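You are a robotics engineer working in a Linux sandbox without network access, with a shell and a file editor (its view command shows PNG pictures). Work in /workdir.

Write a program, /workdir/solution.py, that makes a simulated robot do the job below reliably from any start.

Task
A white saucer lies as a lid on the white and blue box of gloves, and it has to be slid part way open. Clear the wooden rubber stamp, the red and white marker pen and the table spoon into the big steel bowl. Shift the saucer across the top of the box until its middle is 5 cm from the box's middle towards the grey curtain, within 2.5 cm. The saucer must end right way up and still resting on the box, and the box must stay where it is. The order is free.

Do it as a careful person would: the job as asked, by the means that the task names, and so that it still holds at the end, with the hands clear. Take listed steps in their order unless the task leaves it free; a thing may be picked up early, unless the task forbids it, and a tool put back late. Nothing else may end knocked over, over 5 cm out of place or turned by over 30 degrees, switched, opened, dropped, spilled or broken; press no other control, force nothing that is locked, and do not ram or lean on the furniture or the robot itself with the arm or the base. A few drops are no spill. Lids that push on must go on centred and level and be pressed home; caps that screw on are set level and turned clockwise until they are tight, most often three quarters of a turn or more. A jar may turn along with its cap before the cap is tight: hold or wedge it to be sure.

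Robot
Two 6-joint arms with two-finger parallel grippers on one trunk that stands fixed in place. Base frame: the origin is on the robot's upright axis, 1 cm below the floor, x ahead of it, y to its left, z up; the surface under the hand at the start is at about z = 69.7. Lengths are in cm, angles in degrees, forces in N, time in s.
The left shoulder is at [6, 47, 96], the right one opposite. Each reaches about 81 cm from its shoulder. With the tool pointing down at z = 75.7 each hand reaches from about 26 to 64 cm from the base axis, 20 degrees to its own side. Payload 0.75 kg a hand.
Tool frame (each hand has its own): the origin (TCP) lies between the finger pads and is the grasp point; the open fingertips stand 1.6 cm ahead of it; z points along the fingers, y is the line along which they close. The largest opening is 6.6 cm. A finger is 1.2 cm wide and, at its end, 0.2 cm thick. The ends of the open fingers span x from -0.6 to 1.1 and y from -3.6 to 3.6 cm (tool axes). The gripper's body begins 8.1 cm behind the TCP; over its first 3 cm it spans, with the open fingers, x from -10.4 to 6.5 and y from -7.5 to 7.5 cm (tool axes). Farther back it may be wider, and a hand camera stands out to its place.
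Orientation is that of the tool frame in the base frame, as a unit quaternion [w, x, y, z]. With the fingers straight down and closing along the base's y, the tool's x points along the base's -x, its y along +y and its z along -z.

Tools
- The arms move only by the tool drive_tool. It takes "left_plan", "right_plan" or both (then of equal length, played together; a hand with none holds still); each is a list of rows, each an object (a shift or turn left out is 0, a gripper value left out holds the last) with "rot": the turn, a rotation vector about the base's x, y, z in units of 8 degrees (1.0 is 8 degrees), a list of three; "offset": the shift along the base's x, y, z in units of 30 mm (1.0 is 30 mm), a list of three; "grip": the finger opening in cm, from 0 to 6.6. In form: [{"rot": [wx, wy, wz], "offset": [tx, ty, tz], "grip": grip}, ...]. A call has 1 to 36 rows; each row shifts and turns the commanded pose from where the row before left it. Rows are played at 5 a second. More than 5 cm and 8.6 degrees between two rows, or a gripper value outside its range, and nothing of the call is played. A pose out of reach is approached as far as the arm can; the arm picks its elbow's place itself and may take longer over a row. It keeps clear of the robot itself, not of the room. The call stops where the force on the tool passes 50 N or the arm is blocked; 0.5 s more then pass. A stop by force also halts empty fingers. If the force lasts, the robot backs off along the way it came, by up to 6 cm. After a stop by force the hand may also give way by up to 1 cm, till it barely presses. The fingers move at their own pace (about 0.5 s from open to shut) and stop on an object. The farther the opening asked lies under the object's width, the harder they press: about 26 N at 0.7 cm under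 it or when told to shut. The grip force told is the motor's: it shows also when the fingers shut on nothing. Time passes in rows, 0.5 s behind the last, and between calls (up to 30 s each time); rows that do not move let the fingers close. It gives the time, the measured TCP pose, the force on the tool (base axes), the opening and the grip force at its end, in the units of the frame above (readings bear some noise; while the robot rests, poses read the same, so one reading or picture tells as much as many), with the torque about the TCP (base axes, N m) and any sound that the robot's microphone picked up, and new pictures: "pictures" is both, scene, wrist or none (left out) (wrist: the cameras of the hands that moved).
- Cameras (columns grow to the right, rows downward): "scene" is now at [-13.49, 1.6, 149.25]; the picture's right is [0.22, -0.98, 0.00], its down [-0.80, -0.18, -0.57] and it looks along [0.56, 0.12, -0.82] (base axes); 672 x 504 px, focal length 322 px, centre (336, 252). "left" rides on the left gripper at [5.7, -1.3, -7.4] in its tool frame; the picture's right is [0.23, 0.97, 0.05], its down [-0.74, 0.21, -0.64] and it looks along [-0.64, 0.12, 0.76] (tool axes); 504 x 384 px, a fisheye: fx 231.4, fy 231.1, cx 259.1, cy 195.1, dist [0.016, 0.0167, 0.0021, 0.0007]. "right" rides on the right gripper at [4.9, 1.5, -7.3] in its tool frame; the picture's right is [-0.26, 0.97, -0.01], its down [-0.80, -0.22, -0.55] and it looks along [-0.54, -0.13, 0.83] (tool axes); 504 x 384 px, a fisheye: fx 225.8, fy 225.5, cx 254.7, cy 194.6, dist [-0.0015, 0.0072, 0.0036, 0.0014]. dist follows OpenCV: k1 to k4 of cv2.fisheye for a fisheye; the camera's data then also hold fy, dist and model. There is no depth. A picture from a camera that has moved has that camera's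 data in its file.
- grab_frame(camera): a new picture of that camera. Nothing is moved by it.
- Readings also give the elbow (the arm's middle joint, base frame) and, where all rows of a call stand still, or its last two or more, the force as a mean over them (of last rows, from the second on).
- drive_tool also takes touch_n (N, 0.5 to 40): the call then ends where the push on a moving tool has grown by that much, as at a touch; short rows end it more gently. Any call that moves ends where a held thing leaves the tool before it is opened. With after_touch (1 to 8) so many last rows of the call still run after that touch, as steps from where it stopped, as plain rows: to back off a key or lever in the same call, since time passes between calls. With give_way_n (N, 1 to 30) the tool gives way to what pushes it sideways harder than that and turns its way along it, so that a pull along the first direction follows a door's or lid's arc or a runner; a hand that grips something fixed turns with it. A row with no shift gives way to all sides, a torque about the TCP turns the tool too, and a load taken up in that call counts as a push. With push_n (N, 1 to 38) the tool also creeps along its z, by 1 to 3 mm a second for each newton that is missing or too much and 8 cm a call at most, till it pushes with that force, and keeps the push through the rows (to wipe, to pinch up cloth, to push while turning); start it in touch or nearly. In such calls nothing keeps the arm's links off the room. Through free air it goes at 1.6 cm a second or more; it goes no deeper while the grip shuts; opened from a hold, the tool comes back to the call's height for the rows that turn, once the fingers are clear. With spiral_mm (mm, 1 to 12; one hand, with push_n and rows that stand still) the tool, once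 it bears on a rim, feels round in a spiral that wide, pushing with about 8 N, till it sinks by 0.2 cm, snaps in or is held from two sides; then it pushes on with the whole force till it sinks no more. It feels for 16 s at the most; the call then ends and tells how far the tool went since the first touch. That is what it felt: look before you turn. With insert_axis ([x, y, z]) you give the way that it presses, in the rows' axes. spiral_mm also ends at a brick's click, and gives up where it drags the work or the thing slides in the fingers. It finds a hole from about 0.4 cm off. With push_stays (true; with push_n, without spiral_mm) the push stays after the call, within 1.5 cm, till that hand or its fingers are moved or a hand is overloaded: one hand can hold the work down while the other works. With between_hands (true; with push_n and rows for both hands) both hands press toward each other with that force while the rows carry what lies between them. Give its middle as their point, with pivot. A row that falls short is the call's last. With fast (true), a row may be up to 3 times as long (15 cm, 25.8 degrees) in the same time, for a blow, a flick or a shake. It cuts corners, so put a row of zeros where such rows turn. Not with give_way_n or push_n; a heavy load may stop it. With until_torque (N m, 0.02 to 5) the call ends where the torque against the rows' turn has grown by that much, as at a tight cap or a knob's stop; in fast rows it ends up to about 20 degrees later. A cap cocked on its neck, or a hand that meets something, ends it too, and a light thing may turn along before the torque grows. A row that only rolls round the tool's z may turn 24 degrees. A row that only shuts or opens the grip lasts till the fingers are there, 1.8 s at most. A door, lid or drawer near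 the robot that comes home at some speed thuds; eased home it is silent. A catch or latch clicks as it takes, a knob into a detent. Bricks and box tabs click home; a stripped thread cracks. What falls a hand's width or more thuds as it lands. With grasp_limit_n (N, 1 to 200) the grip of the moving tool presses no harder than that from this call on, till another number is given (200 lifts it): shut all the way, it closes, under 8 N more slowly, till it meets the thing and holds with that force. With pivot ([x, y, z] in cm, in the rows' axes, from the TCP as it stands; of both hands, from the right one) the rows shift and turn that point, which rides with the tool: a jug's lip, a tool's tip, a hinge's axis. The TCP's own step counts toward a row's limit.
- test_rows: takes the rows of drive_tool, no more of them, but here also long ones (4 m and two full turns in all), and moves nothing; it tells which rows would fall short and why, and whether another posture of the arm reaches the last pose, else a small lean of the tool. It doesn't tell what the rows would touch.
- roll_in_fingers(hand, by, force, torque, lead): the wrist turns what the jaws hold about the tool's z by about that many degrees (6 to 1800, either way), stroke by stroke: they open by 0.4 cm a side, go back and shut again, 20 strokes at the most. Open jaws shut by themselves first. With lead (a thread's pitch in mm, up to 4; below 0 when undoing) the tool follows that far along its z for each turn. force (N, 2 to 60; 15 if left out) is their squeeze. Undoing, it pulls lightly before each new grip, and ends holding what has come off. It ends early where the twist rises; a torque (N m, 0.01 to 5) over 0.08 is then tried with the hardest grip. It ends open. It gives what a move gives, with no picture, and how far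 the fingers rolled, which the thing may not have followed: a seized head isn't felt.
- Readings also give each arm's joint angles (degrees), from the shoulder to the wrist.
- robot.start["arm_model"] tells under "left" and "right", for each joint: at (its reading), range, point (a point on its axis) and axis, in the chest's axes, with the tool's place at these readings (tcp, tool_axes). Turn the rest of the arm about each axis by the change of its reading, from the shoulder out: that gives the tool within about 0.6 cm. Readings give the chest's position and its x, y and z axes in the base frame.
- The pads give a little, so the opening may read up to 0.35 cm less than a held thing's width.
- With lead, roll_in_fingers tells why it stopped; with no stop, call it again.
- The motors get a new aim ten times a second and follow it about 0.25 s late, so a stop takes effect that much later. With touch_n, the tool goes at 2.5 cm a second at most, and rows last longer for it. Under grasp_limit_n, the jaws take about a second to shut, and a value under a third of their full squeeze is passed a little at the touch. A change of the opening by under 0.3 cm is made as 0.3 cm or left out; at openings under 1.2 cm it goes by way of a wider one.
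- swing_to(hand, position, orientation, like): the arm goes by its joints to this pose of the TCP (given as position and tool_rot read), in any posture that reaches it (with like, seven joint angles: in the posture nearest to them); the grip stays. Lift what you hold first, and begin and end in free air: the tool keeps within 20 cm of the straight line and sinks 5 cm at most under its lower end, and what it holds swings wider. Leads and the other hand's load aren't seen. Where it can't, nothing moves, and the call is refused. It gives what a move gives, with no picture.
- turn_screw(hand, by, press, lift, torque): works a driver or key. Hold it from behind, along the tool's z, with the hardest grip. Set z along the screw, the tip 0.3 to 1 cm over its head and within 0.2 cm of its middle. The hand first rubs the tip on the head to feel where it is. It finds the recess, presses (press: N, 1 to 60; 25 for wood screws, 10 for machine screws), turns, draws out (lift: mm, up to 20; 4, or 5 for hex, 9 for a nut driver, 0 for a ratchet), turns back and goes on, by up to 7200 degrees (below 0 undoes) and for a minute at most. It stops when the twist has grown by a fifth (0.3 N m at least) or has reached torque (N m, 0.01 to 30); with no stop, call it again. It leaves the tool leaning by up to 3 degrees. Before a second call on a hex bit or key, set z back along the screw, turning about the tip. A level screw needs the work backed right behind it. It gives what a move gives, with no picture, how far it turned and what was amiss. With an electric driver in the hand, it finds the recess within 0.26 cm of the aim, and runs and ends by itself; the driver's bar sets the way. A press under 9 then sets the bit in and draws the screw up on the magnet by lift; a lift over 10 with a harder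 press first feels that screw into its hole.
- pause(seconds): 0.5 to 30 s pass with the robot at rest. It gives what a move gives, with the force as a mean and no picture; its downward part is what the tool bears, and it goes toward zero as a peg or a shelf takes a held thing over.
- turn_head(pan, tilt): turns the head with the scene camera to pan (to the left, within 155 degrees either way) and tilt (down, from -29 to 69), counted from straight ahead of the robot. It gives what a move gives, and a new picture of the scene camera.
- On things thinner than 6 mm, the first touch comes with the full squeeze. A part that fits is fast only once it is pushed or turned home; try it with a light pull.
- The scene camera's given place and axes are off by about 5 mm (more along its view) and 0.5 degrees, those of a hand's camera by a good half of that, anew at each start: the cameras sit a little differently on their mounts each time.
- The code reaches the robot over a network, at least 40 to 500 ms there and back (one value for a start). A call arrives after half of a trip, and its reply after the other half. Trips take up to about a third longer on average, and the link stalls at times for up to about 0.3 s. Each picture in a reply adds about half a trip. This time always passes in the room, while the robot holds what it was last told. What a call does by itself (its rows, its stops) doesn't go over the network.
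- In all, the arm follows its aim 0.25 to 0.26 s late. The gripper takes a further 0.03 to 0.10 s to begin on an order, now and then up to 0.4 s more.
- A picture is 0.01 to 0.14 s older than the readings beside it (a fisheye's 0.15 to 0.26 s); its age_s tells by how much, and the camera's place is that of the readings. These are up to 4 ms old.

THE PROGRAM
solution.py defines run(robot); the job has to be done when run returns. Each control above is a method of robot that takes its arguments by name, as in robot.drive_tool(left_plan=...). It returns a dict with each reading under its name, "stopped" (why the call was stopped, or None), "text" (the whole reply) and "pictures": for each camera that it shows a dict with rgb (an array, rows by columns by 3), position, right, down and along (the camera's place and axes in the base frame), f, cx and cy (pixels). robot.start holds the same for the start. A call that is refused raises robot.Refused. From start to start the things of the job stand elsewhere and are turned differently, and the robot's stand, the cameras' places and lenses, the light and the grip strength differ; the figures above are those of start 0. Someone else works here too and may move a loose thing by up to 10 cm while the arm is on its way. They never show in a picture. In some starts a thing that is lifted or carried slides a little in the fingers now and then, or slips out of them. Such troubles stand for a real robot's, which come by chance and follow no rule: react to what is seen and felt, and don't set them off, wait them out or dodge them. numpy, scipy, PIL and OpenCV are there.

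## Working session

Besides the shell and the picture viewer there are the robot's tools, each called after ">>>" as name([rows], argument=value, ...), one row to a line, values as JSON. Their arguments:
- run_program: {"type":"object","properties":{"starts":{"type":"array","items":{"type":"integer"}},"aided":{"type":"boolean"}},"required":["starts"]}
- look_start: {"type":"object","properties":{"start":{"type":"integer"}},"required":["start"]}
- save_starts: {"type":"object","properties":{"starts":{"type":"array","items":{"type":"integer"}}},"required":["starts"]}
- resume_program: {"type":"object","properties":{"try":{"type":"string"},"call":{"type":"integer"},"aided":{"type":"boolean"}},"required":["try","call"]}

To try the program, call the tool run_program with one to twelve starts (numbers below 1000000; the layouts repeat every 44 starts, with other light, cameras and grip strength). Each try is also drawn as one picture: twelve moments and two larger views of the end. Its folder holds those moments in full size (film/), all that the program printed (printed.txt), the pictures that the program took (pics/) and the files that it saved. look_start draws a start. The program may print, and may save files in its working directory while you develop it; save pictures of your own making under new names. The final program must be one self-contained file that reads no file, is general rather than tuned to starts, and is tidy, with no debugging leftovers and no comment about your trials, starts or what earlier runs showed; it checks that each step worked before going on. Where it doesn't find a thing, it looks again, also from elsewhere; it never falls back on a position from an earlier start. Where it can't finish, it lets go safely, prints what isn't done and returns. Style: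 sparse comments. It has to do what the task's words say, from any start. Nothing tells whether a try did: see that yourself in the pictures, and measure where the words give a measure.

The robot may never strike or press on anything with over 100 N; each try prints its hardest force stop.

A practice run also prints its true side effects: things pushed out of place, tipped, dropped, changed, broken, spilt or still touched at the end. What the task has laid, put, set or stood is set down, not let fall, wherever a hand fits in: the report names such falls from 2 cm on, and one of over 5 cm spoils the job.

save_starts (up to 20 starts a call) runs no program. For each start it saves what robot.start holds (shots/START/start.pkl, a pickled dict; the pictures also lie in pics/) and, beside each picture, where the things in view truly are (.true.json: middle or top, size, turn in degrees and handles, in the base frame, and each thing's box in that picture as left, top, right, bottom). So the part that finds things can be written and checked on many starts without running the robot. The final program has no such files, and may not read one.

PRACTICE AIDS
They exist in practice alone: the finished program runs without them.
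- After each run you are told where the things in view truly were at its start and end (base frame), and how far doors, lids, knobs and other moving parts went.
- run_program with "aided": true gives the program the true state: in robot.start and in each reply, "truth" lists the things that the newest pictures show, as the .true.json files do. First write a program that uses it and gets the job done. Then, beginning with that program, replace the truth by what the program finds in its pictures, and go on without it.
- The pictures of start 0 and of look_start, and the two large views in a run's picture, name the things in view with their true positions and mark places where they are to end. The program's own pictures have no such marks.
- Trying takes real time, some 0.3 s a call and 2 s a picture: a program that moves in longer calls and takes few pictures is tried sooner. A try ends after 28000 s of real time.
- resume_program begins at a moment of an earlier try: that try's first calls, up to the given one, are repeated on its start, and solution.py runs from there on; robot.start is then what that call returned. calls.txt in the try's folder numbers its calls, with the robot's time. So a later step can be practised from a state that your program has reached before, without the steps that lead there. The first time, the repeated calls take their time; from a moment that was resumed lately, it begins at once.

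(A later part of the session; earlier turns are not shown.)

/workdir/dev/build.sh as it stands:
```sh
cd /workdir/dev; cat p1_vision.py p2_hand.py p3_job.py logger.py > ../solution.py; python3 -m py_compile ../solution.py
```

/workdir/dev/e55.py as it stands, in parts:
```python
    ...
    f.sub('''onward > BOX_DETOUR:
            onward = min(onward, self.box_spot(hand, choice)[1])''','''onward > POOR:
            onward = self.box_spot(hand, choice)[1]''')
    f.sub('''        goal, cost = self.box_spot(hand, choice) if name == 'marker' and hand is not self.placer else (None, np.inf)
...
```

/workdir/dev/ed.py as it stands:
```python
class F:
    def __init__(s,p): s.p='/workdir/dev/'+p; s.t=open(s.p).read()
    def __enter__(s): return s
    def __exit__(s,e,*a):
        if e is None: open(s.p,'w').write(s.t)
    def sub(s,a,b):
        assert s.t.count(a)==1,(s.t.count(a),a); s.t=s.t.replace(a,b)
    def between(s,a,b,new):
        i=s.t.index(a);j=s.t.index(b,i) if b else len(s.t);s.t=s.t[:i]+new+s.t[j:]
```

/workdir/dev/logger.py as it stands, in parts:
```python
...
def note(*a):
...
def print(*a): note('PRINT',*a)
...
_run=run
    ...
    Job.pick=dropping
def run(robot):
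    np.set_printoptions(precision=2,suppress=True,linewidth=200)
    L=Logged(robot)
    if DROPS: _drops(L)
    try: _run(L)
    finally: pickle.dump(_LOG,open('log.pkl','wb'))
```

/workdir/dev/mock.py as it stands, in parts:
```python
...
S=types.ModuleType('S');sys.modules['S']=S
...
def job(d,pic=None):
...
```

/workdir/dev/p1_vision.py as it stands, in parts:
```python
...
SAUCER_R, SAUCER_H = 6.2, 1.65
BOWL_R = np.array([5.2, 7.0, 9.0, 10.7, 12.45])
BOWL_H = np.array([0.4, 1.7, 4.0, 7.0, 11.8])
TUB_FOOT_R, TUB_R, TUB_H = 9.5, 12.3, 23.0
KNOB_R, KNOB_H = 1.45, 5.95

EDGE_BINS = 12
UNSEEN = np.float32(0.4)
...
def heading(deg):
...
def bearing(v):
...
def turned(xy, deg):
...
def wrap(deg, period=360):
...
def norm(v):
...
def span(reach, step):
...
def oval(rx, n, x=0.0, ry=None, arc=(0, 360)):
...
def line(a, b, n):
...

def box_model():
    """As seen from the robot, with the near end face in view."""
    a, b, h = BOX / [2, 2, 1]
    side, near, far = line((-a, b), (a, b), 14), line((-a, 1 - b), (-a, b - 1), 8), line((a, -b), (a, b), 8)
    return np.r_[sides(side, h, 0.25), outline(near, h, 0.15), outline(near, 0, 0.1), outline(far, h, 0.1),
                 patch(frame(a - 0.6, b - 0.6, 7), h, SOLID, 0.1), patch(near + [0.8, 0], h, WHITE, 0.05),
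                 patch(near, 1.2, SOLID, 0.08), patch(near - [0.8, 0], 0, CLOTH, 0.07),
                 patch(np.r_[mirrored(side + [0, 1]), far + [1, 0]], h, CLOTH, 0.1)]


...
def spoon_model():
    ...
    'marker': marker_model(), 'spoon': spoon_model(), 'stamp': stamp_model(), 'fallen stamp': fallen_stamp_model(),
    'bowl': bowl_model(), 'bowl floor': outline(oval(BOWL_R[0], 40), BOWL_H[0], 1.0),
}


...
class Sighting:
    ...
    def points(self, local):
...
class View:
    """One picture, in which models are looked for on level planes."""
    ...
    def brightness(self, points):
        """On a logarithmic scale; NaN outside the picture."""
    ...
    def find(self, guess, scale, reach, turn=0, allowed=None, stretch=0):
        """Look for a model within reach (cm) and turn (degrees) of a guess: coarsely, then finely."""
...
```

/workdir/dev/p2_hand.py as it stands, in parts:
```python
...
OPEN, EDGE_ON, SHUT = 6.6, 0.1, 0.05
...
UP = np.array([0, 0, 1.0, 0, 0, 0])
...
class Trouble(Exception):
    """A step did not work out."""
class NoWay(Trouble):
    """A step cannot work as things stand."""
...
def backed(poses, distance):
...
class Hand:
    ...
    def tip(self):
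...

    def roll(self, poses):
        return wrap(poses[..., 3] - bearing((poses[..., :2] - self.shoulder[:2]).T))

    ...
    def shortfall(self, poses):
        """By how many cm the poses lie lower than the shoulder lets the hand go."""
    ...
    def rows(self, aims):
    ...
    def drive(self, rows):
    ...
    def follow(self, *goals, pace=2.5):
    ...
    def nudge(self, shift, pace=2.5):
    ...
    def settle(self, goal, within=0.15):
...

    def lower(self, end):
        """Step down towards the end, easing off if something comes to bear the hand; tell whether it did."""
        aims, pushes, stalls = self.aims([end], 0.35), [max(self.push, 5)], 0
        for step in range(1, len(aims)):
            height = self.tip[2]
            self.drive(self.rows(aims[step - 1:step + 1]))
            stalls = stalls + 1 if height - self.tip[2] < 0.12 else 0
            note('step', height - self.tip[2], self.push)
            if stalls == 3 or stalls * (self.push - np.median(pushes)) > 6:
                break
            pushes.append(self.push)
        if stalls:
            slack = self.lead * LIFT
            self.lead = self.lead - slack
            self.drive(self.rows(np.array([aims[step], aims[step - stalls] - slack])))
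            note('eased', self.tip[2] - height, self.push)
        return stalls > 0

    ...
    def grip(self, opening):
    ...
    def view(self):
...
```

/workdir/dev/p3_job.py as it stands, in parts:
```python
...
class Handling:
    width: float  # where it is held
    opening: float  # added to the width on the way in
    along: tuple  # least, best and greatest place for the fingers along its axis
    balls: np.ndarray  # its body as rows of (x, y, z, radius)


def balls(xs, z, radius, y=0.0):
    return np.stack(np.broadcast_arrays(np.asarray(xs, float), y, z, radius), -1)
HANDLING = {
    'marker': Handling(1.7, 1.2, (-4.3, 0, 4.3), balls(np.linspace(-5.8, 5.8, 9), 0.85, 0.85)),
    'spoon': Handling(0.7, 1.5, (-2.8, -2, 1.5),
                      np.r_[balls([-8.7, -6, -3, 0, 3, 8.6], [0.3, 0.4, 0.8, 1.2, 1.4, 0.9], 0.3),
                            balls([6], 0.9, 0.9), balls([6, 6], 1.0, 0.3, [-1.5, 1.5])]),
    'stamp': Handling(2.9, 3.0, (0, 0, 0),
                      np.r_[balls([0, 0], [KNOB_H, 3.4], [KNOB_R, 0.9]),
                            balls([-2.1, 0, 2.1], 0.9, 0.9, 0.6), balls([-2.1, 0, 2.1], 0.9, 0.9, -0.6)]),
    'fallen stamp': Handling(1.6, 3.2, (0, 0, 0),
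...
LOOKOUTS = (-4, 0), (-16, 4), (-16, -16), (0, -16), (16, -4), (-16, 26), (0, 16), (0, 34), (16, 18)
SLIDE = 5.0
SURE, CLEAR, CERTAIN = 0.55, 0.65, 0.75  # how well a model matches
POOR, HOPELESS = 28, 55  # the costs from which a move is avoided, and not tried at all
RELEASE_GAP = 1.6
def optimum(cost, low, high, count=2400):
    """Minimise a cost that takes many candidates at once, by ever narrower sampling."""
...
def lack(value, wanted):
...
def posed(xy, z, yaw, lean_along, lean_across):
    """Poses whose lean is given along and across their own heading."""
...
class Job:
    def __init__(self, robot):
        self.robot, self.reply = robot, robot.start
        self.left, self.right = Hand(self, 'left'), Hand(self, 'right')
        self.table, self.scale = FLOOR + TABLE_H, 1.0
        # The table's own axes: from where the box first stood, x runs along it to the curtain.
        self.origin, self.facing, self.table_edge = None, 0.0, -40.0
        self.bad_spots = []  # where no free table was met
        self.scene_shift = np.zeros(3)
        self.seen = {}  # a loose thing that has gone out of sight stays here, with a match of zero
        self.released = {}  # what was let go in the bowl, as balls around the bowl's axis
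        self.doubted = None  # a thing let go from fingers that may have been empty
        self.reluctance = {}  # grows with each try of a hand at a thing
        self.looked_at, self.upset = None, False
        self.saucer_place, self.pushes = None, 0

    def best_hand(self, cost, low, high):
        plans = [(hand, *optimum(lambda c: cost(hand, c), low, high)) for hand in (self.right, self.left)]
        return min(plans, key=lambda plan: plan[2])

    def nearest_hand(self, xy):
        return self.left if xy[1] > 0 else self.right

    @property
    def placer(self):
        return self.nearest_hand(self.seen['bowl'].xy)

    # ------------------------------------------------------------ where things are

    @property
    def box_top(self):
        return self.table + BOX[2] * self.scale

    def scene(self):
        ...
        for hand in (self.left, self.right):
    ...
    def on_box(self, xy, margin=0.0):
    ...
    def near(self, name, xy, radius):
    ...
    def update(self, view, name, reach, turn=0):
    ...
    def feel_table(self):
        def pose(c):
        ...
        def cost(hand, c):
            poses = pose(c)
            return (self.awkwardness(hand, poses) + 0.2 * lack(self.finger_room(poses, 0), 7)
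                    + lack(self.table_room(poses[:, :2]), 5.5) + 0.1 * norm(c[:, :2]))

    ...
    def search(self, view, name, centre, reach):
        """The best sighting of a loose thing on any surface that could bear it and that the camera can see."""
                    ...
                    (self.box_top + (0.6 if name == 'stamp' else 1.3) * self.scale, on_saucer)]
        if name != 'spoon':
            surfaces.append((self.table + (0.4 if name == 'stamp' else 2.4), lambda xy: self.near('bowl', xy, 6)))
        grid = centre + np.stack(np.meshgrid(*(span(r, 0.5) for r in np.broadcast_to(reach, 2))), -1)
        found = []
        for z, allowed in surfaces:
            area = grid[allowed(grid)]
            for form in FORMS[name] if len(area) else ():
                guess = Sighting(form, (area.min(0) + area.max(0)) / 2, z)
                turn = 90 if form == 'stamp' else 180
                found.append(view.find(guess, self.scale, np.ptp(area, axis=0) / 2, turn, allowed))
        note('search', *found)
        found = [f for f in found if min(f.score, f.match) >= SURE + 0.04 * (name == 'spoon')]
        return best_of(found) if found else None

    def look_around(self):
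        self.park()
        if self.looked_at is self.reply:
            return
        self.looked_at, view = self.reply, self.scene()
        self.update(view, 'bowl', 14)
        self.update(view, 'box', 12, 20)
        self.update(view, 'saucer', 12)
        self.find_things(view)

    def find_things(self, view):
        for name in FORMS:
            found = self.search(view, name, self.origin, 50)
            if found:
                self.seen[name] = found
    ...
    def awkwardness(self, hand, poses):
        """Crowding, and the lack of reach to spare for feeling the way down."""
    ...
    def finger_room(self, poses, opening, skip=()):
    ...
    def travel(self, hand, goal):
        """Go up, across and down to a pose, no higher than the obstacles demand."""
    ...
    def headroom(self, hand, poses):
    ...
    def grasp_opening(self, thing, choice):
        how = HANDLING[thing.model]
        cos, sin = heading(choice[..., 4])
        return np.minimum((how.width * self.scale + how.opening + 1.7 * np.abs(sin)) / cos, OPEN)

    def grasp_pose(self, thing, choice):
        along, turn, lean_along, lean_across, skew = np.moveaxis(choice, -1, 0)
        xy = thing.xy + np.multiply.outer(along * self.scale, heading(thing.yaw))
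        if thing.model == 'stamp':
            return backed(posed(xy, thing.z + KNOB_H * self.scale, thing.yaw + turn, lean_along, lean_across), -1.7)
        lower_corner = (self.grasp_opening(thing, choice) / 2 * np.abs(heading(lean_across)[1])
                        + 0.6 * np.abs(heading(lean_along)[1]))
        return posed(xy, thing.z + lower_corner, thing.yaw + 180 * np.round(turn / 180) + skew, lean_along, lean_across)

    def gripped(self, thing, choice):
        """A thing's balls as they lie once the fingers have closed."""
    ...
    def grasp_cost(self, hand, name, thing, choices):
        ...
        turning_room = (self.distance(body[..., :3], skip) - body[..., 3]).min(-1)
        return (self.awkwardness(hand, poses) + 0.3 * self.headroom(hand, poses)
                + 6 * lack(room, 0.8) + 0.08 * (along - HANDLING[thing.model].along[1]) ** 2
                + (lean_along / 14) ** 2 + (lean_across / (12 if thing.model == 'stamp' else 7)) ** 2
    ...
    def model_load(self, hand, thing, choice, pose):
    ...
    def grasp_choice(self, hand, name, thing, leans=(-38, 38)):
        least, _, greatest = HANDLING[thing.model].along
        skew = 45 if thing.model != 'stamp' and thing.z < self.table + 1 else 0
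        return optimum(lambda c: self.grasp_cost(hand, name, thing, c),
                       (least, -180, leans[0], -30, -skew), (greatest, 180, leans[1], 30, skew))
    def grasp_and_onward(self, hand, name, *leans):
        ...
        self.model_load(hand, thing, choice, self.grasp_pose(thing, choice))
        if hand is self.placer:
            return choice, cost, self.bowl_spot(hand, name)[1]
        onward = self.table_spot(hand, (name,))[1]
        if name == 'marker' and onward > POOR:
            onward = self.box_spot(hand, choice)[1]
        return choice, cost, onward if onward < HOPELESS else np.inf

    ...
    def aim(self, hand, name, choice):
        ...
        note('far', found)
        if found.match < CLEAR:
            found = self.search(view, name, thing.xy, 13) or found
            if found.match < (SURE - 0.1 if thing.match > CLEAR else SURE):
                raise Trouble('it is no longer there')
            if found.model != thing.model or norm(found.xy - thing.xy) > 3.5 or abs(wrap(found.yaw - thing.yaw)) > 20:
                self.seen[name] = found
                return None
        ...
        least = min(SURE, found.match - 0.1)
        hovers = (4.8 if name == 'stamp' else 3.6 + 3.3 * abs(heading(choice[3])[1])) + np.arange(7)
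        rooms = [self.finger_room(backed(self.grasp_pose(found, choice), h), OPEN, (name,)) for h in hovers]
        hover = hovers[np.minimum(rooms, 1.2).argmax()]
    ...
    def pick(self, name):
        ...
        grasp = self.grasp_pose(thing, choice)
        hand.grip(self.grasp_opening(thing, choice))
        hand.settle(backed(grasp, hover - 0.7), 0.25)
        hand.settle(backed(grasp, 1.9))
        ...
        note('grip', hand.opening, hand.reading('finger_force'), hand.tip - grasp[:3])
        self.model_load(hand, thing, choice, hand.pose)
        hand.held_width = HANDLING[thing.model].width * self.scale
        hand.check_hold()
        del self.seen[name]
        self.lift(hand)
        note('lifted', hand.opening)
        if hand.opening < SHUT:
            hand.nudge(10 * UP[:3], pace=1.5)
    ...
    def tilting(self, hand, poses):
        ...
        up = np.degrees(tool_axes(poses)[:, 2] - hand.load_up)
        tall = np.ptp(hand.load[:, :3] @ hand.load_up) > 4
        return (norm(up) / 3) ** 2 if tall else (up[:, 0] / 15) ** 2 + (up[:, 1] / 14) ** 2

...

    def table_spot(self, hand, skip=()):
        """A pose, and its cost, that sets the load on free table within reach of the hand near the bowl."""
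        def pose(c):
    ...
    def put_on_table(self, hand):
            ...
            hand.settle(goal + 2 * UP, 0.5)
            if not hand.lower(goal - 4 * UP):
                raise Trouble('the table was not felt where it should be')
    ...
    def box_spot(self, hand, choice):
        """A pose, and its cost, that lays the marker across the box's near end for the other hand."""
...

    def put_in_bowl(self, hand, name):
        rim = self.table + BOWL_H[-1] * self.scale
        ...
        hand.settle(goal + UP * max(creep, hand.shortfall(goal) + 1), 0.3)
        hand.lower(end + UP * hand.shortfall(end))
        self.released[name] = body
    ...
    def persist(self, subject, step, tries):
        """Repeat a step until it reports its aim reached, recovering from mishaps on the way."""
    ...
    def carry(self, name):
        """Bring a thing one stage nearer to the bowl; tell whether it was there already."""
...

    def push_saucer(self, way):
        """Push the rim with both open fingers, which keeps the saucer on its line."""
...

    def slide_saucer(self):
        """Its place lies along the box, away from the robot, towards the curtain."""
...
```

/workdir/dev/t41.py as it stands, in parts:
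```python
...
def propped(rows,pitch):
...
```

View /workdir/dev/m.png

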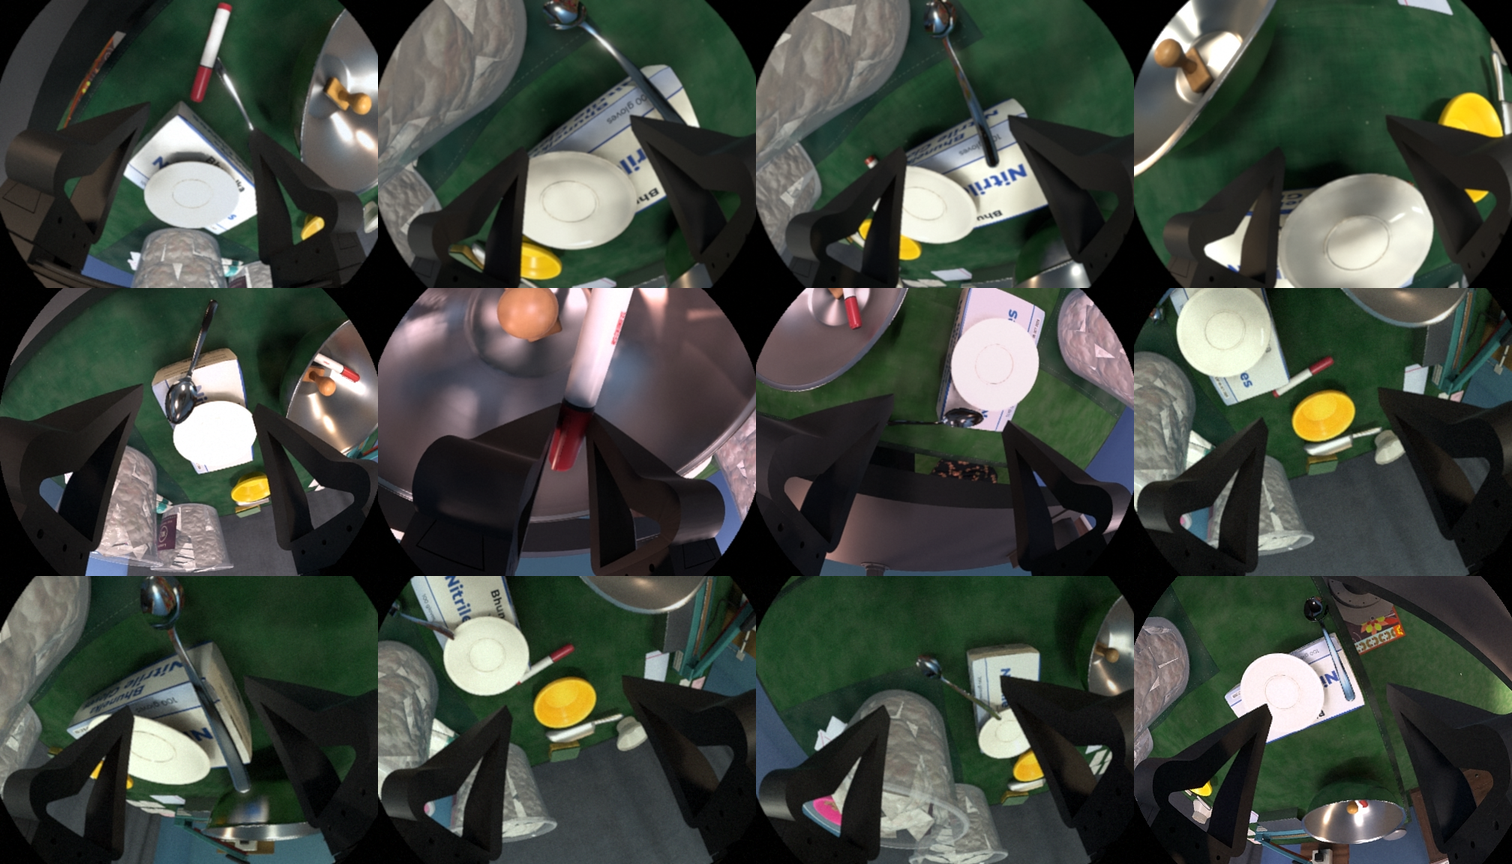

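```bash
cd /workdir/dev; python3 - <<'E'
from ed import F
with F('p1_vision.py') as f:
    f.sub("""def box_model():""","""def propped(rows, pitch):
    \"\"\"The spoon's rows with one end on the table and the other raised.\"\"\"
    x, z = turned(rows[:, [0, 2]] - [0, 0.8], pitch).T
    return np.c_[x, rows[:, 1], z + PROPPED_H, rows[:, 3:]]


def box_model():""")
    f.sub("KNOB_R, KNOB_H = 1.45, 5.95\n","KNOB_R, KNOB_H = 1.45, 5.95\nPROPPED, PROPPED_H = {'spoon, handle up': -35, 'spoon, handle down': 33}, 5.0  # leaning on the box: pitch, middle\n")
    f.sub("""BOWL_H[0], 1.0),
}""","""BOWL_H[0], 1.0),
    **{form: propped(spoon_model(), pitch) for form, pitch in PROPPED.items()},
}""")
with F('p2_hand.py') as f:
    f.sub("""    def roll(self, poses):""","""    @property
    def load_is_tall(self):
        return np.ptp(self.load[:, :3] @ self.load_up) > 0.75 * np.ptp(self.load[:, :3], axis=0).max()

    def roll(self, poses):""")
    f.between("    def lower(self, end):","        if stalls:\n",'''    def lower(self, end, yields=lambda: False):
        """Step down towards the end, easing off if something yields or comes to bear the hand; tell if it bore."""
        aims, pushes, stalls = self.aims([end], 0.35), [max(self.push, 5)], 0
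        for step in range(1, len(aims)):
            height = self.tip[2]
            self.drive(self.rows(aims[step - 1:step + 1]))
            stalls = stalls + 1 if height - self.tip[2] < 0.12 else 0
            note('step', height - self.tip[2], self.push)
            if stalls == 3 or stalls * (self.push - np.median(pushes)) > 6:
                break
            if yields():
                self.nudge(0.5 * UP[:3], pace=0.35)
                return False
            pushes.append(self.push)
''')
with F('p3_job.py') as f:
    f.sub("""    balls: np.ndarray  # its body as rows of (x, y, z, radius)
""","""    balls: np.ndarray  # its body as rows of (x, y, z, radius)
    height: float = 0  # at which it is held, if not with the fingertips on the surface
    slope: float = 0
""")
    f.sub("balls([-2.1, 0, 2.1], 0.9, 0.9, -0.6)]),","balls([-2.1, 0, 2.1], 0.9, 0.9, -0.6)], KNOB_H),")
    f.sub("""}
FORMS =""","""}
HANDLING.update({form: Handling(0.7, 2.0, (-2.3, 0, 1.8), propped(HANDLING['spoon'].balls, pitch), PROPPED_H + 0.4,
                                np.tan(np.radians(pitch))) for form, pitch in PROPPED.items()})
FORMS =""")
    f.sub("self.looked_at, self.upset = None, False","self.overview, self.looked_at, self.upset = None, None, False")
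    f.between("        if name != 'spoon':\n            surfaces.append","    def look_around",'''        if name != 'spoon':
            surfaces.append((self.table + (0.4 if name == 'stamp' else 2.4), lambda xy: self.near('bowl', xy, 6)))
        options = [(form, *surface) for surface in surfaces for form in FORMS[name]]
        if name == 'spoon':
            options += [(form, self.table, lambda xy: self.on_box(xy, 5.5) & ~self.on_box(xy, -1)) for form in PROPPED]
        grid = centre + np.stack(np.meshgrid(*(span(r, 0.5) for r in np.broadcast_to(reach, 2))), -1)
        found = []
        for form, z, allowed in options:
            area = grid[allowed(grid)]
            if len(area):
                guess, turn = Sighting(form, (area.min(0) + area.max(0)) / 2, z), 90 if form == 'stamp' else 180
                found.append(view.find(guess, self.scale, np.ptp(area, axis=0) / 2, turn, allowed))
        note('search', *found)
        found = [f for f in found if min(f.score, f.match) >= SURE + 0.04 * (name == 'spoon')]
        return max(found, key=lambda thing: self.credit(view, thing), default=None)

    def credit(self, view, thing):
        """A sighting's score, less if nothing could rest that way, and more if the head camera agrees with it."""
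        body = thing.points(HANDLING[thing.model].balls * self.scale)
        low = body[:, 2] < self.box_top - 2.5
        credit = thing.score - 0.15 * self.on_box(body[low, :2], -1.5).any()
        if thing.model in PROPPED:
            credit -= 0.04 if self.on_box(body[~low, :2], 1).any() else 0.2
        if view is not self.overview:
            credit += 0.7 * self.overview.find(thing, self.scale, 1.6, 5).score
        return credit

''')
    f.sub("""    def find_things(self, view):
""","""    def find_things(self, view):
        self.overview = view
""")
    f.between("        xy = thing.xy + np.multiply.outer(along","    def gripped",'''        how = HANDLING[thing.model]
        xy = thing.xy + np.multiply.outer(along * self.scale, heading(thing.yaw))
        yaw = thing.yaw + (turn if thing.model == 'stamp' else 180 * np.round(turn / 180) + skew)
        if how.height:
            z = thing.z + (how.height + how.slope * along) * self.scale
            return backed(posed(xy, z, yaw, lean_along, lean_across), -1.7)
        lower_corner = (self.grasp_opening(thing, choice) / 2 * np.abs(heading(lean_across)[1])
                        + 0.6 * np.abs(heading(lean_along)[1]))
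        return posed(xy, thing.z + lower_corner, yaw, lean_along, lean_across)

''')
    f.sub("""        return (self.awkwardness(hand, poses) + 0.3 * self.headroom(hand, poses)
                + 6""","""        tipping = ('saucer' in skip) * lack(-norm(poses[:, :2] - self.seen['saucer'].xy), -1.5)
        return (self.awkwardness(hand, poses) + 0.3 * self.headroom(hand, poses) + tipping
                + 6""")
    f.between("        least, _, greatest = HANDLING[thing.model].along","        return optimum(lambda c: self.grasp_cost",'''        how = HANDLING[thing.model]
        least, _, greatest = how.along
        skew = 45 if not how.height and thing.z < self.table + 1 else 0
''')
    f.sub("""            onward = self.box_spot(hand, choice)[1]
""","""            onward = min(onward, self.box_spot(hand, choice)[1])
""")
    f.sub("""        if found.match < CLEAR:
            found = self.search""","""        if found.match < CLEAR or (name == 'spoon' and min(found.match, thing.match) < CERTAIN):
            found = self.search""")
    f.sub("""            if found.model != thing.model or norm(found.xy - thing.xy) > 3.5 or abs(wrap(found.yaw - thing.yaw)) > 20:
""","""            moved = norm(found.xy - thing.xy) > 3.5 or abs(wrap(found.yaw - thing.yaw)) > 20
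            if moved or (found.model, found.z) != (thing.model, thing.z):
""")
    f.sub("""        hovers = (4.8 if name == 'stamp' else 3.6 + 3.3 * abs(heading(choice[3])[1])) + np.arange(7)
""","""        hovers = (4.8 if HANDLING[found.model].height else 3.6 + 3.3 * abs(heading(choice[3])[1])) + np.arange(7)
""")
    f.sub("""        if thing.model == 'stamp':
            hand.settle(grasp, 0.25)""","""        if HANDLING[thing.model].height:
            hand.settle(grasp, 0.25)""")
    f.sub("""        self.model_load(hand, thing, choice, hand.pose)
        hand.held_width = HANDLING[thing.model].width * self.scale
""","""        width = HANDLING[thing.model].width * self.scale
        if name != 'spoon' and hand.opening < 0.65 * width:
            raise Trouble('the fingers have no firm hold of it')
        self.model_load(hand, thing, choice, hand.pose)
        hand.held_width = width
""")
    f.sub("""        tall = np.ptp(hand.load[:, :3] @ hand.load_up) > 4
        return (norm(up) / 3) ** 2 if tall else""","""        return (norm(up) / 3) ** 2 if hand.load_is_tall else""")
    f.sub("""    def table_spot(self""","""    def sunk(self, hand, poses):
        \"\"\"A lying load swivels in the fingers until they meet the table themselves.\"\"\"
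        return poses if hand.load_is_tall else poses - UP * (poses[..., 2:3] - self.table - 0.5).clip(0)

    def table_spot(self""")
    f.sub("""            poses = pose(c)
            retakes = []""","""            poses = self.sunk(hand, pose(c))
            retakes = []""")
    f.sub("""            if not hand.lower(goal - 4 * UP):""","""            if not hand.lower(self.sunk(hand, goal) - 4 * UP):""")
    f.sub("""    def put_in_bowl(self""","""    def bowl_watch(self):
        \"\"\"A test for whether the bowl has since given way: hardly any of its rim then looks as it does now.\"\"\"
        def rim_profiles():
            light = self.scene().brightness(np.insert(xy, 2, self.table + BOWL_H[-1] * self.scale, -1))
            return light - light.mean(1, keepdims=True)

        def yields():
            change = norm(rim_profiles() - before) / (norm(before) + 0.1)
            note('rim', np.percentile(change, [10, 20, 30, 40]))
            return np.percentile(change, 20) > 9

        xy = self.seen['bowl'].xy + oval(1, 48)[:, None] * (BOWL_R[-1] * self.scale + span(2, 0.2))[:, None]
        before = rim_profiles()
        return yields

    def put_in_bowl(self""")
    f.sub("hand.lower(end + UP * hand.shortfall(end))","hand.lower(end + UP * hand.shortfall(end), self.bowl_watch())")
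    f.sub("""        if hand is self.placer:
            self.put_in_bowl(hand, name)
        elif name == 'marker' and self.table_spot(hand)[1] > POOR and self.box_spot(hand, choice)[1] < HOPELESS:
""","""        if hand is self.placer:
            self.put_in_bowl(hand, name)
        elif name == 'marker' and self.table_spot(hand)[1] > max(POOR, self.box_spot(hand, choice)[1]):
""")
    f.sub("POOR, HOPELESS = 28, 55","POOR, HOPELESS = 15, 55")
    f.between("    def push_saucer(self, way):","    def slide_saucer",'''    # A choice is (turn, lean_along, lean_across, bearing). Both open fingers push the rim,
    # which keeps the saucer on its line.

    def push_pose(self, choice, centre, gone=-RUN_UP):
        turn, lean_along, lean_across, course = np.moveaxis(choice, -1, 0)
        contact = np.sqrt((SAUCER_R * self.scale) ** 2 - (PUSH_OPENING / 2 + 0.1) ** 2) + 0.85
        poses = posed(centre + (heading(course) * (gone - contact)).T, self.box_top + SAUCER_H * self.scale,
                      course + 180 * np.round(turn / 180), lean_along, lean_across)
        return backed(poses, 0.7 - SAUCER_H * self.scale)

    def plan_push(self, way):
        def cost(hand, c):
            length, miss = norm(way) * heading(c[:, 3] - bearing(way))
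            start, end = self.push_pose(c, self.seen['saucer'].xy), self.push_pose(c, self.seen['saucer'].xy, length)
            back = -(start[:, 4:] * heading(c[:, 3]).T).sum(1)
            room = np.min([self.finger_room(p, OPEN, ('box', 'saucer')) for p in (start + 4 * UP, start, end)], 0)
            return (self.awkwardness(hand, start) + self.awkwardness(hand, end) + 0.3 * self.headroom(hand, end)
                    + 3 * lack(room, 2.5) + 3 * miss ** 2 + ((back - 8) / 12) ** 2 + (c[:, 2] / 4) ** 2)

        return self.best_hand(cost, (-180, -35, -15, bearing(way) - 50), (180, 35, 15, bearing(way) + 50))

    def push_saucer(self, hand, choice, length):
        saucer = self.seen['saucer']
        planned = self.push_pose(choice, saucer.xy)
        self.travel(hand, planned + 9 * UP)
        hand.settle(planned + 4 * UP, 0.5)
        close = hand.view().find(saucer, self.scale, 3)
        note('saucer near', close)
        if close.match < SURE - 0.1:
            raise Trouble('the saucer is no longer there')
        hand.grip(PUSH_OPENING)
        start, above = self.push_pose(choice, close.xy), 0
        hand.settle(start + 1.5 * UP, 0.3)
        if self.on_box(planned[:2], -1.0):
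            felt = hand.lower(start + (self.box_top - 2.3 - start[2]) * UP)
            above = hand.tip[2] - self.box_top
            if not felt or above > 1.3:
                raise Trouble("the box's top was not felt where it should be")
        hand.settle(start + above * UP, 0.2)
        for gone in np.linspace(-RUN_UP, length, int(length + RUN_UP) + 2)[1:]:
            hand.follow(self.push_pose(choice, close.xy, gone) + above * UP, pace=0.5)
        hand.nudge(np.r_[-1.5 * heading(choice[3]), 1.5], pace=0.7)
        hand.nudge(7 * UP[:3])
        hand.grip(OPEN)

    def place_saucer(self):
        """Push the saucer towards its place; tell whether it was there already."""
        self.look_around()
        way = self.saucer_place - self.seen['saucer'].xy
        note('way', way)
        if norm(way) < min(1.0 + 0.25 * self.pushes, 1.9):
            return True
        hand, choice, cost = self.plan_push(way)
        note('push plan', hand.side, choice, cost, way)
        if norm(way) < 1.9 and cost > 3:
            return True
        if cost > HOPELESS:
            raise NoWay('no hand has room to push it')
        self.pushes += 1
        self.push_saucer(hand, choice, way @ heading(choice[3]))
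        return False

''')
    f.sub("SLIDE = 5.0\n","SLIDE, RUN_UP, PUSH_OPENING = 5.0, 1.2, 5.0\n")
E
sh build.sh; awk 'length>120' p1_vision.py p2_hand.py p3_job.py; cat t30.py; ls ../shots | tr '\n' ' '
```

```text
from mock import *
import glob,cv2
from multiprocessing import Pool
def one(r):
    s=int(r.split('start')[-1]);d,T=shot(s)
    p=sorted(glob.glob(r+'/pics/*_scene.json'))[1];pic=json.load(open(p));pic['rgb']=cv2.imread(p[:-4]+'png')[...,::-1].copy()
    if s==22: d,T=shot(66);pic=None
    j=job(d,pic);t=time.process_time()
    try: v=j.first_look()
    except S.Trouble as e: return f'{s} {e} '+' '.join(map(fmt,j.seen.values()))
    j.find_table_edge(v);t1=time.process_time();j.find_things(v);b=T['box of nitrile gloves']
    return f"{s} true {b['centre'][:2]} {b['yaw']} dz {j.table-b['foot_top_z'][0]:.1f} edge {j.table_edge} t {t1-t:.0f},{time.process_time()-t1:.0f} "+' '.join(map(fmt,j.seen.values()))
print(json.load(open('/workdir/runs/023_start21/pics/004_scene.json')).keys())
with Pool(4) as P: print(*P.map(one,sorted(glob.glob('/workdir/runs/023_*'))),sep='\n')
0 1 10 109 11 110 12 13 14 15 153 154 16 17 18 19 197 198 2 20 21 22 23 24 25 26 27 28 29 3 4 5 6 65 66 7 8 9 
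```

```bash
cd /workdir/dev; python3 - <<'E'
from ed import F
with F('p2_hand.py') as f:
    f.sub("np.ptp(self.load[:, :3] @ self.load_up) > 0.75 * np.ptp(self.load[:, :3], axis=0).max()","np.ptp(self.load[:, :3] @ self.load_up) > 4 and np.ptp(self.load[:, :3], axis=0).max() < 9")
with F('p3_job.py') as f:
    f.sub("""            raise Trouble('the fingers have no firm""","""            hand.grip(self.grasp_opening(thing, choice))
            raise Trouble('the fingers have no firm""")
E
cat > t42.py <<'E'
# spoon search in head views and in the hand's first view, over the logged tries
from mock import *
import glob
from multiprocessing import Pool
def one(p):
    L=pickle.load(open(p,'rb'))
    if len(L[0])<3 or 'truth' not in L[0][2]: return ''
    j=job(L[0][2]);n=0;T={};pic=None;scene=None;o=[];done=set();G=S.Sighting;shift=np.zeros(3);tub=None
    for name,k,r in L:
        if name=='note':
            if r[0]=='survey':
                for x in r:
                    if x.startswith('<tub'): tub=np.array(eval(x.split()[1]))
            if r[0]=='shift':
                try: shift[:2]=0.65*np.array(r[2].strip('[]').split(),float)
                except Exception: pass
            if r[0]=='far' and 'spoon' in r[1] and tub is not None and len(done)<4:
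                b=T['box of nitrile gloves'];t=T['spoon'];c=np.array(t['centre']);key=tuple(np.round(c/2))
                if key in done: continue
                done.add(key)
                j.table=b['foot_top_z'][0];j.scale=b['size'][0]/20.5;j.origin,j.facing=np.array(b['centre'][:2]),b['yaw']
                bw=T.get('steel mixing bowl',{}).get('centre') or T['mixing bowl']['top']
                j.seen={'box':G('box',j.origin+shift[:2],j.table,b['yaw']),'saucer':G('saucer',T['saucer']['centre'][:2]+shift[:2],j.box_top),'bowl':G('bowl',bw[:2]+shift[:2],j.table),'tub':G('tub',tub,j.table)}
                j.overview=S.View(scene,shift);h=getattr(j,cam);j.reply=rd;j.robot.grab_frame=lambda camera:{'pictures':{cam:pic}};h.mount_errors=[];v=h.view()
                kind='P' if t['foot_top_z'][1]-t['foot_top_z'][0]>7 else 'B' if c[2]>j.table+4 else 'T';s=kind+':'
                for vv,cc,rr in((j.overview,j.origin,50),(v,c[:2]+shift[:2],13)):
                    f=j.search(vv,'spoon',cc,rr)
                    if not f: s+=' none';continue
                    k2='P' if f.model!='spoon' else 'T' if f.z==j.table else 'B' if f.z==j.box_top else 'S'
                    bad=k2!=kind or np.linalg.norm(f.xy-shift[:2]-c[:2])>3 or abs(S.wrap(f.yaw-t['yaw']))>15
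                    s+=f" {'!!' if bad else ''}{k2}{f.match:.2f}"+(f"({np.linalg.norm(f.xy-shift[:2]-c[:2]):.0f},{S.wrap(f.yaw-t['yaw']):.0f})" if bad else '')
                o.append(s)
            continue
        if 'left_position' in r: rd=r
        T.update({t['name']:t for t in r.get('truth',[])})
        for cm,pc in r.get('pictures',{}).items():
            if cm=='scene': scene=pc
            else: cam,pic=cm,pc
    return p.split('/')[-2]+' '+' | '.join(o)
ps=[p for g in sys.argv[1:] for p in sorted(glob.glob(f'/workdir/runs/{g}/log.pkl'))]
with Pool(3) as P: print(*filter(None,P.map(one,ps,1)),sep='\n')
E
timeout 560 python3 t42.py '02[1278]_*' 009_start3 011_start10 014_start44 015_start47
```

```text
021_start100 B: B0.81 B0.75 | T: T0.74 T0.78
021_start101 B: B0.82 B0.86 | T: T0.90 T0.77
021_start105 B: B0.78 B0.79
021_start135 B: B0.62 B0.69 | T: T0.75 T0.88
021_start136 B: B0.69 B0.72
021_start139 B: B0.82 B0.76
021_start141 B: B0.80 B0.78
021_start147 B: B0.69 B0.76 | T: T0.85 T0.87
021_start151 B: B0.83 B0.83
021_start88 B: B0.76 B0.70
022_start135 B: B0.61 B0.71 | T: T0.81 T0.84
022_start147 B: B0.69 B0.69 | T: T0.86 T0.88
022_start46 B: B0.72 B0.79 | T: T0.85 T0.89
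022_start48 B: B0.74 B0.88
022_start50 B: B0.78 B0.86 | T: T0.89 T0.81
022_start60 B: B0.75 B0.81 | T: T0.82 T0.81
027_start25 B: B0.81 B0.73
027_start29 B: B0.74 B0.83 | B: B0.77 B0.74
027_start65 B: B0.69 B0.69
027_start66 B: none B0.87
028_start109 P: !!B0.60(2,-17) none
028_start110 B: B0.60 B0.86
028_start153 B: B0.76 B0.73
028_start154 B: none B0.77
028_start47 B: B0.69 B0.65 | T: T0.86 T0.86 | T: T0.88 T0.85
028_start52 B: B0.77 B0.85
028_start57 B: B0.83 B0.85 | T: T0.89 T0.83
028_start70 B: B0.76 B0.76
009_start3 B: B0.76 B0.71 | P: P0.64 P0.77 | P: !!T0.60(57,-79) none
011_start10 B: B0.66 B0.83 | P: P0.62 none
014_start44 P: !!P0.67(4,-127) P0.80
015_start47 B: B0.70 B0.68 | P: !!P0.60(13,78) P0.68
```

```bash
cd /workdir/dev; python3 - <<'E'
from ed import F
with F('logger.py') as f:
    f.sub("def run(robot):","""PROP=False
def _prop(L):
    # development only: leave the spoon leaning on the box, and do nothing but clear it
    done=[];pick=Job.pick
    def propping(self,name):
        yaw=self.seen[name].yaw;hand,c=pick(self,name)
        if not done:
            done.append(1);note('PRINT','DROP');rg=np.random.default_rng(int(L.start['pictures']['scene']['rgb'].sum()))
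            d=heading(yaw)*rg.uniform(6.5,8)*rg.choice([-1,1]);p=hand.pose;p[:2]+=d;hand.follow(p);p[2]-=4;hand.follow(p)
            w=hand.held_width;hand.held_width=None
            hand.drive([{'grip':w+1.6},{},{},{}]);raise Trouble('it is not in the fingers')
        return hand,c
    Job.pick=propping
    job=Job(L);job.persist('survey',job.survey,3);job.reluctance={job.left:0,job.right:0}
    print(job.persist('spoon',lambda:job.carry('spoon'),7))
def run(robot):""")
    f.sub("    try: _run(L)","    try: (_prop if PROP else _run)(L)")
E
sh build.sh
```

```text
(no output)
```

>>> run_program(starts=[110,153,109,47], aided=true)

```text
start 110: the program ran to its end; ended at 592 s after 303 calls; force stops 0; side effects: none; picture: runs/029_start110/film.png
truly, at the start (base frame, cm): rubber stamp middle [41.8, -19.1, 84.1], turned -6.0 degrees; mixing bowl top [47.5, 7.9, 73.3], turned 1.0 degrees; marker pen middle [50.4, -19.3, 80.4], turned 84.0 degrees; spoon middle [33.4, -16.5, 80.3], turned 90.0 degrees; saucer middle [41.9, -18.4, 80.4], turned -6.0 degrees; box of nitrile gloves middle [41.9, -18.4, 76.2], turned -6.0 degrees; steel mixing bowl middle [47.5, 7.9, 79.2], turned 1.0 degrees; mixed cracker bag middle [49.2, -36.5, 91.8], turned -116.0 degrees; mixed cracker bag middle [53.4, -37.0, 92.3], turned -177.0 degrees; mixed cracker bag middle [46.7, -42.9, 89.5], turned -82.0 degrees; mixed cracker bag middle [48.4, -37.1, 86.1], turned -129.0 degrees; mixed cracker bag middle [52.4, -42.7, 91.8], turned -96.0 degrees; mixed cracker bag middle [49.9, -39.6, 86.9], turned -84.0 degrees; mixed cracker bag middle [56.5, -32.8, 89.6], turned -173.0 degrees; mixed cracker bag middle [52.2, -46.0, 92.7], turned 148.0 degrees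; mixed cracker bag middle [54.3, -33.4, 83.6], turned -148.0 degrees
truly, at the end (base frame, cm): rubber stamp middle [51.0, 7.8, 77.2], turned 83.0 degrees; mixing bowl top [47.7, 8.0, 73.3], turned 4.0 degrees; marker pen middle [45.8, 7.9, 75.4], turned 127.0 degrees; spoon middle [47.7, 8.7, 77.6], turned -76.0 degrees; saucer middle [46.8, -18.7, 80.4], turned -7.0 degrees; box of nitrile gloves middle [41.9, -18.4, 76.2], turned -6.0 degrees; mixed cracker bag middle [46.7, -42.9, 89.5], turned -82.0 degrees; mixed cracker bag middle [49.2, -36.5, 91.8], turned -116.0 degrees; mixed cracker bag middle [52.2, -46.0, 92.7], turned 148.0 degrees; mixed cracker bag middle [52.4, -42.7, 91.8], turned -96.0 degrees; mixed cracker bag middle [53.4, -37.0, 92.3], turned -177.0 degrees; mixed cracker bag middle [49.9, -39.6, 86.9], turned -84.0 degrees; mixed cracker bag middle [48.4, -37.1, 86.1], turned -129.0 degrees; mixed cracker bag middle [50.6, -49.5, 88.2], turned -46.0 degrees; mixed cracker bag middle [47.7, -44.4, 83.0], turned -89.0 degrees; mixed cracker bag middle [57.3, -45.3, 91.6], turned -2.0 degrees
truly, parts that move: sealer timer dial turns from -120 (shut) to 120 (open) degrees: -85.7 at the start, -85.7 to -85.7 on the way, -85.7 at the end; sealer arm turns from -22 (shut) to 0 (open) degrees: -22 at the start, -22 to -22 on the way, -22 at the end

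start 153: the program ran to its end; ended at 473 s after 240 calls; force stops 0; side effects: none; picture: runs/029_start153/film.png
truly, at the start (base frame, cm): rubber stamp middle [40.8, -11.5, 77.0], turned -45.0 degrees; mixing bowl top [64.5, 9.5, 67.1], turned -163.0 degrees; marker pen middle [46.8, -16.6, 73.6], turned 45.0 degrees; spoon middle [35.4, -5.3, 73.5], turned -137.0 degrees; saucer middle [41.3, -11.0, 73.6], turned -45.0 degrees; box of nitrile gloves middle [41.3, -11.0, 69.8], turned -45.0 degrees; mixed cracker bag middle [42.0, -34.7, 84.1], turned -155.0 degrees; mixed cracker bag middle [44.8, -37.5, 84.6], turned 144.0 degrees; mixed cracker bag middle [40.7, -41.1, 84.0], turned -137.0 degrees; mixed cracker bag middle [36.5, -37.8, 82.0], turned -122.0 degrees; mixed cracker bag middle [38.7, -43.3, 85.0], turned 109.0 degrees; mixed cracker bag middle [41.1, -34.6, 78.8], turned -168.0 degrees; mixed cracker bag middle [40.7, -37.3, 79.6], turned -124.0 degrees; mixed cracker bag middle [47.4, -44.1, 86.8], turned -41.0 degrees; mixed cracker bag middle [49.4, -36.4, 82.1], turned 147.0 degrees; mixed cracker bag middle [42.6, -45.7, 83.9], turned -42.0 degrees
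truly, at the end (base frame, cm): rubber stamp middle [64.4, 11.5, 70.7], turned -31.0 degrees; mixing bowl top [63.2, 11.3, 67.1], turned -158.0 degrees; marker pen middle [61.2, 11.9, 69.3], turned 73.0 degrees; spoon middle [63.6, 13.8, 71.1], turned -97.0 degrees; saucer middle [45.3, -15.0, 73.6], turned -45.0 degrees; box of nitrile gloves middle [41.7, -11.4, 69.8], turned -45.0 degrees; mixed cracker bag middle [38.7, -43.3, 85.0], turned 109.0 degrees; mixed cracker bag middle [40.7, -41.1, 84.0], turned -137.0 degrees; mixed cracker bag middle [38.9, -49.7, 83.3], turned 14.0 degrees; mixed cracker bag middle [47.4, -44.1, 86.8], turned -41.0 degrees; mixed cracker bag middle [42.6, -45.7, 83.9], turned -42.0 degrees; mixed cracker bag middle [36.5, -37.8, 82.0], turned -122.0 degrees; mixed cracker bag middle [35.4, -44.7, 80.8], turned -85.0 degrees; mixed cracker bag middle [42.0, -34.7, 84.1], turned -155.0 degrees; mixed cracker bag middle [41.6, -41.3, 82.2], turned 107.0 degrees; mixed cracker bag middle [45.2, -47.9, 85.0], turned 105.0 degrees
truly, parts that move: sealer timer dial turns from -120 (shut) to 120 (open) degrees: -85.7 at the start, -85.7 to -85.7 on the way, -85.7 at the end

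start 109: the program ran to its end; ended at 253 s after 135 calls; force stops 0; side effects: none; picture: runs/029_start109/film.png
truly, at the start (base frame, cm): rubber stamp middle [40.7, -11.5, 77.0], turned -45.0 degrees; mixing bowl top [64.5, 9.5, 67.1], turned -163.0 degrees; marker pen middle [46.8, -16.6, 73.6], turned 45.0 degrees; spoon middle [35.4, -5.3, 73.5], turned -137.0 degrees; saucer middle [41.3, -11.0, 73.6], turned -45.0 degrees; box of nitrile gloves middle [41.3, -11.0, 69.8], turned -45.0 degrees; mixed cracker bag middle [47.4, -44.1, 86.8], turned -41.0 degrees; mixed cracker bag middle [44.8, -37.5, 84.6], turned 144.0 degrees; mixed cracker bag middle [42.0, -34.7, 84.1], turned -155.0 degrees; mixed cracker bag middle [38.7, -43.3, 85.0], turned 109.0 degrees; mixed cracker bag middle [40.7, -41.1, 84.0], turned -137.0 degrees; mixed cracker bag middle [49.0, -41.3, 82.4], turned -28.0 degrees; mixed cracker bag middle [41.6, -41.3, 82.2], turned 107.0 degrees; mixed cracker bag middle [49.4, -36.4, 82.1], turned 147.0 degrees; mixed cracker bag middle [45.2, -47.9, 85.0], turned 105.0 degrees; mixed cracker bag middle [42.6, -45.7, 83.9], turned -42.0 degrees
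truly, at the end (base frame, cm): rubber stamp middle [65.2, 12.2, 70.7], turned 11.0 degrees; mixing bowl top [64.2, 10.1, 67.1], turned -163.0 degrees; marker pen middle [46.8, -16.6, 73.6], turned 45.0 degrees; spoon middle [63.5, 12.4, 71.5], turned -107.0 degrees; saucer middle [41.3, -11.0, 73.6], turned -45.0 degrees; box of nitrile gloves middle [41.3, -11.0, 69.8], turned -45.0 degrees; mixed cracker bag middle [38.7, -43.3, 85.0], turned 109.0 degrees; mixed cracker bag middle [40.7, -41.1, 84.0], turned -137.0 degrees; mixed cracker bag middle [38.9, -49.7, 83.3], turned 14.0 degrees; mixed cracker bag middle [47.4, -44.1, 86.8], turned -41.0 degrees; mixed cracker bag middle [42.6, -45.7, 83.9], turned -42.0 degrees; mixed cracker bag middle [36.5, -37.8, 82.0], turned -122.0 degrees; mixed cracker bag middle [35.4, -44.7, 80.8], turned -85.0 degrees; mixed cracker bag middle [42.0, -34.7, 84.1], turned -155.0 degrees; mixed cracker bag middle [41.6, -41.3, 82.2], turned 107.0 degrees; mixed cracker bag middle [45.2, -47.9, 85.0], turned 105.0 degrees
truly, parts that move: sealer timer dial turns from -120 (shut) to 120 (open) degrees: -85.7 at the start, -85.7 to -85.7 on the way, -85.7 at the end; sealer arm turns from -22 (shut) to 0 (open) degrees: -22 at the start, -22 to -22 on the way, -22 at the end

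start 47: the program ran to its end; ended at 594 s after 310 calls; force stops 0; side effects: none; picture: runs/029_start47/film.png
truly, at the start (base frame, cm): rubber stamp middle [51.3, -13.7, 80.0], turned -1.0 degrees; mixing bowl top [42.7, 11.9, 69.5], turned -20.0 degrees; marker pen middle [59.6, -13.1, 76.4], turned 89.0 degrees; spoon middle [42.7, -14.0, 76.3], turned -80.0 degrees; saucer middle [51.3, -12.9, 76.4], turned -1.0 degrees; box of nitrile gloves middle [51.3, -12.9, 72.3], turned -1.0 degrees; mixed cracker bag middle [47.6, -30.7, 87.4], turned -111.0 degrees; mixed cracker bag middle [51.8, -31.0, 88.0], turned -173.0 degrees; steel mixing bowl middle [42.7, 11.9, 75.2], turned -20.0 degrees; mixed cracker bag middle [54.4, -26.7, 85.3], turned -168.0 degrees; mixed cracker bag middle [51.4, -36.5, 87.5], turned -96.0 degrees; mixed cracker bag middle [45.6, -37.2, 85.2], turned -78.0 degrees; mixed cracker bag middle [46.8, -31.4, 81.9], turned -124.0 degrees; mixed cracker bag middle [48.5, -33.7, 82.7], turned -80.0 degrees; mixed cracker bag middle [51.4, -39.7, 88.3], turned 151.0 degrees; mixed cracker bag middle [52.1, -36.1, 85.6], turned 151.0 degrees
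truly, at the end (base frame, cm): rubber stamp middle [43.5, 11.7, 73.3], turned -122.0 degrees; mixing bowl top [42.7, 11.8, 69.5], turned -20.0 degrees; marker pen middle [40.2, 10.4, 72.2], turned 136.0 degrees; spoon middle [41.0, 13.6, 74.0], turned -13.0 degrees; saucer middle [56.4, -13.3, 76.4], turned 0.0 degrees; box of nitrile gloves middle [51.5, -12.8, 72.3], turned -2.0 degrees; mixed cracker bag middle [45.6, -37.2, 85.2], turned -78.0 degrees; mixed cracker bag middle [51.4, -39.7, 88.3], turned 151.0 degrees; mixed cracker bag middle [47.6, -30.7, 87.4], turned -111.0 degrees; mixed cracker bag middle [51.4, -36.5, 87.5], turned -96.0 degrees; mixed cracker bag middle [49.9, -43.2, 84.0], turned -41.0 degrees; mixed cracker bag middle [51.8, -31.0, 88.0], turned -173.0 degrees; mixed cracker bag middle [52.1, -36.1, 85.6], turned 151.0 degrees; mixed cracker bag middle [48.5, -33.7, 82.7], turned -80.0 degrees; mixed cracker bag middle [46.8, -31.4, 81.9], turned -124.0 degrees; mixed cracker bag middle [56.1, -38.7, 87.2], turned 2.0 degrees
truly, parts that move: sealer timer dial turns from -120 (shut) to 120 (open) degrees: -85.7 at the start, -85.7 to -85.7 on the way, -85.7 at the end; sealer arm turns from -22 (shut) to 0 (open) degrees: -22 at the start, -22 to -22 on the way, -22 at the end
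```

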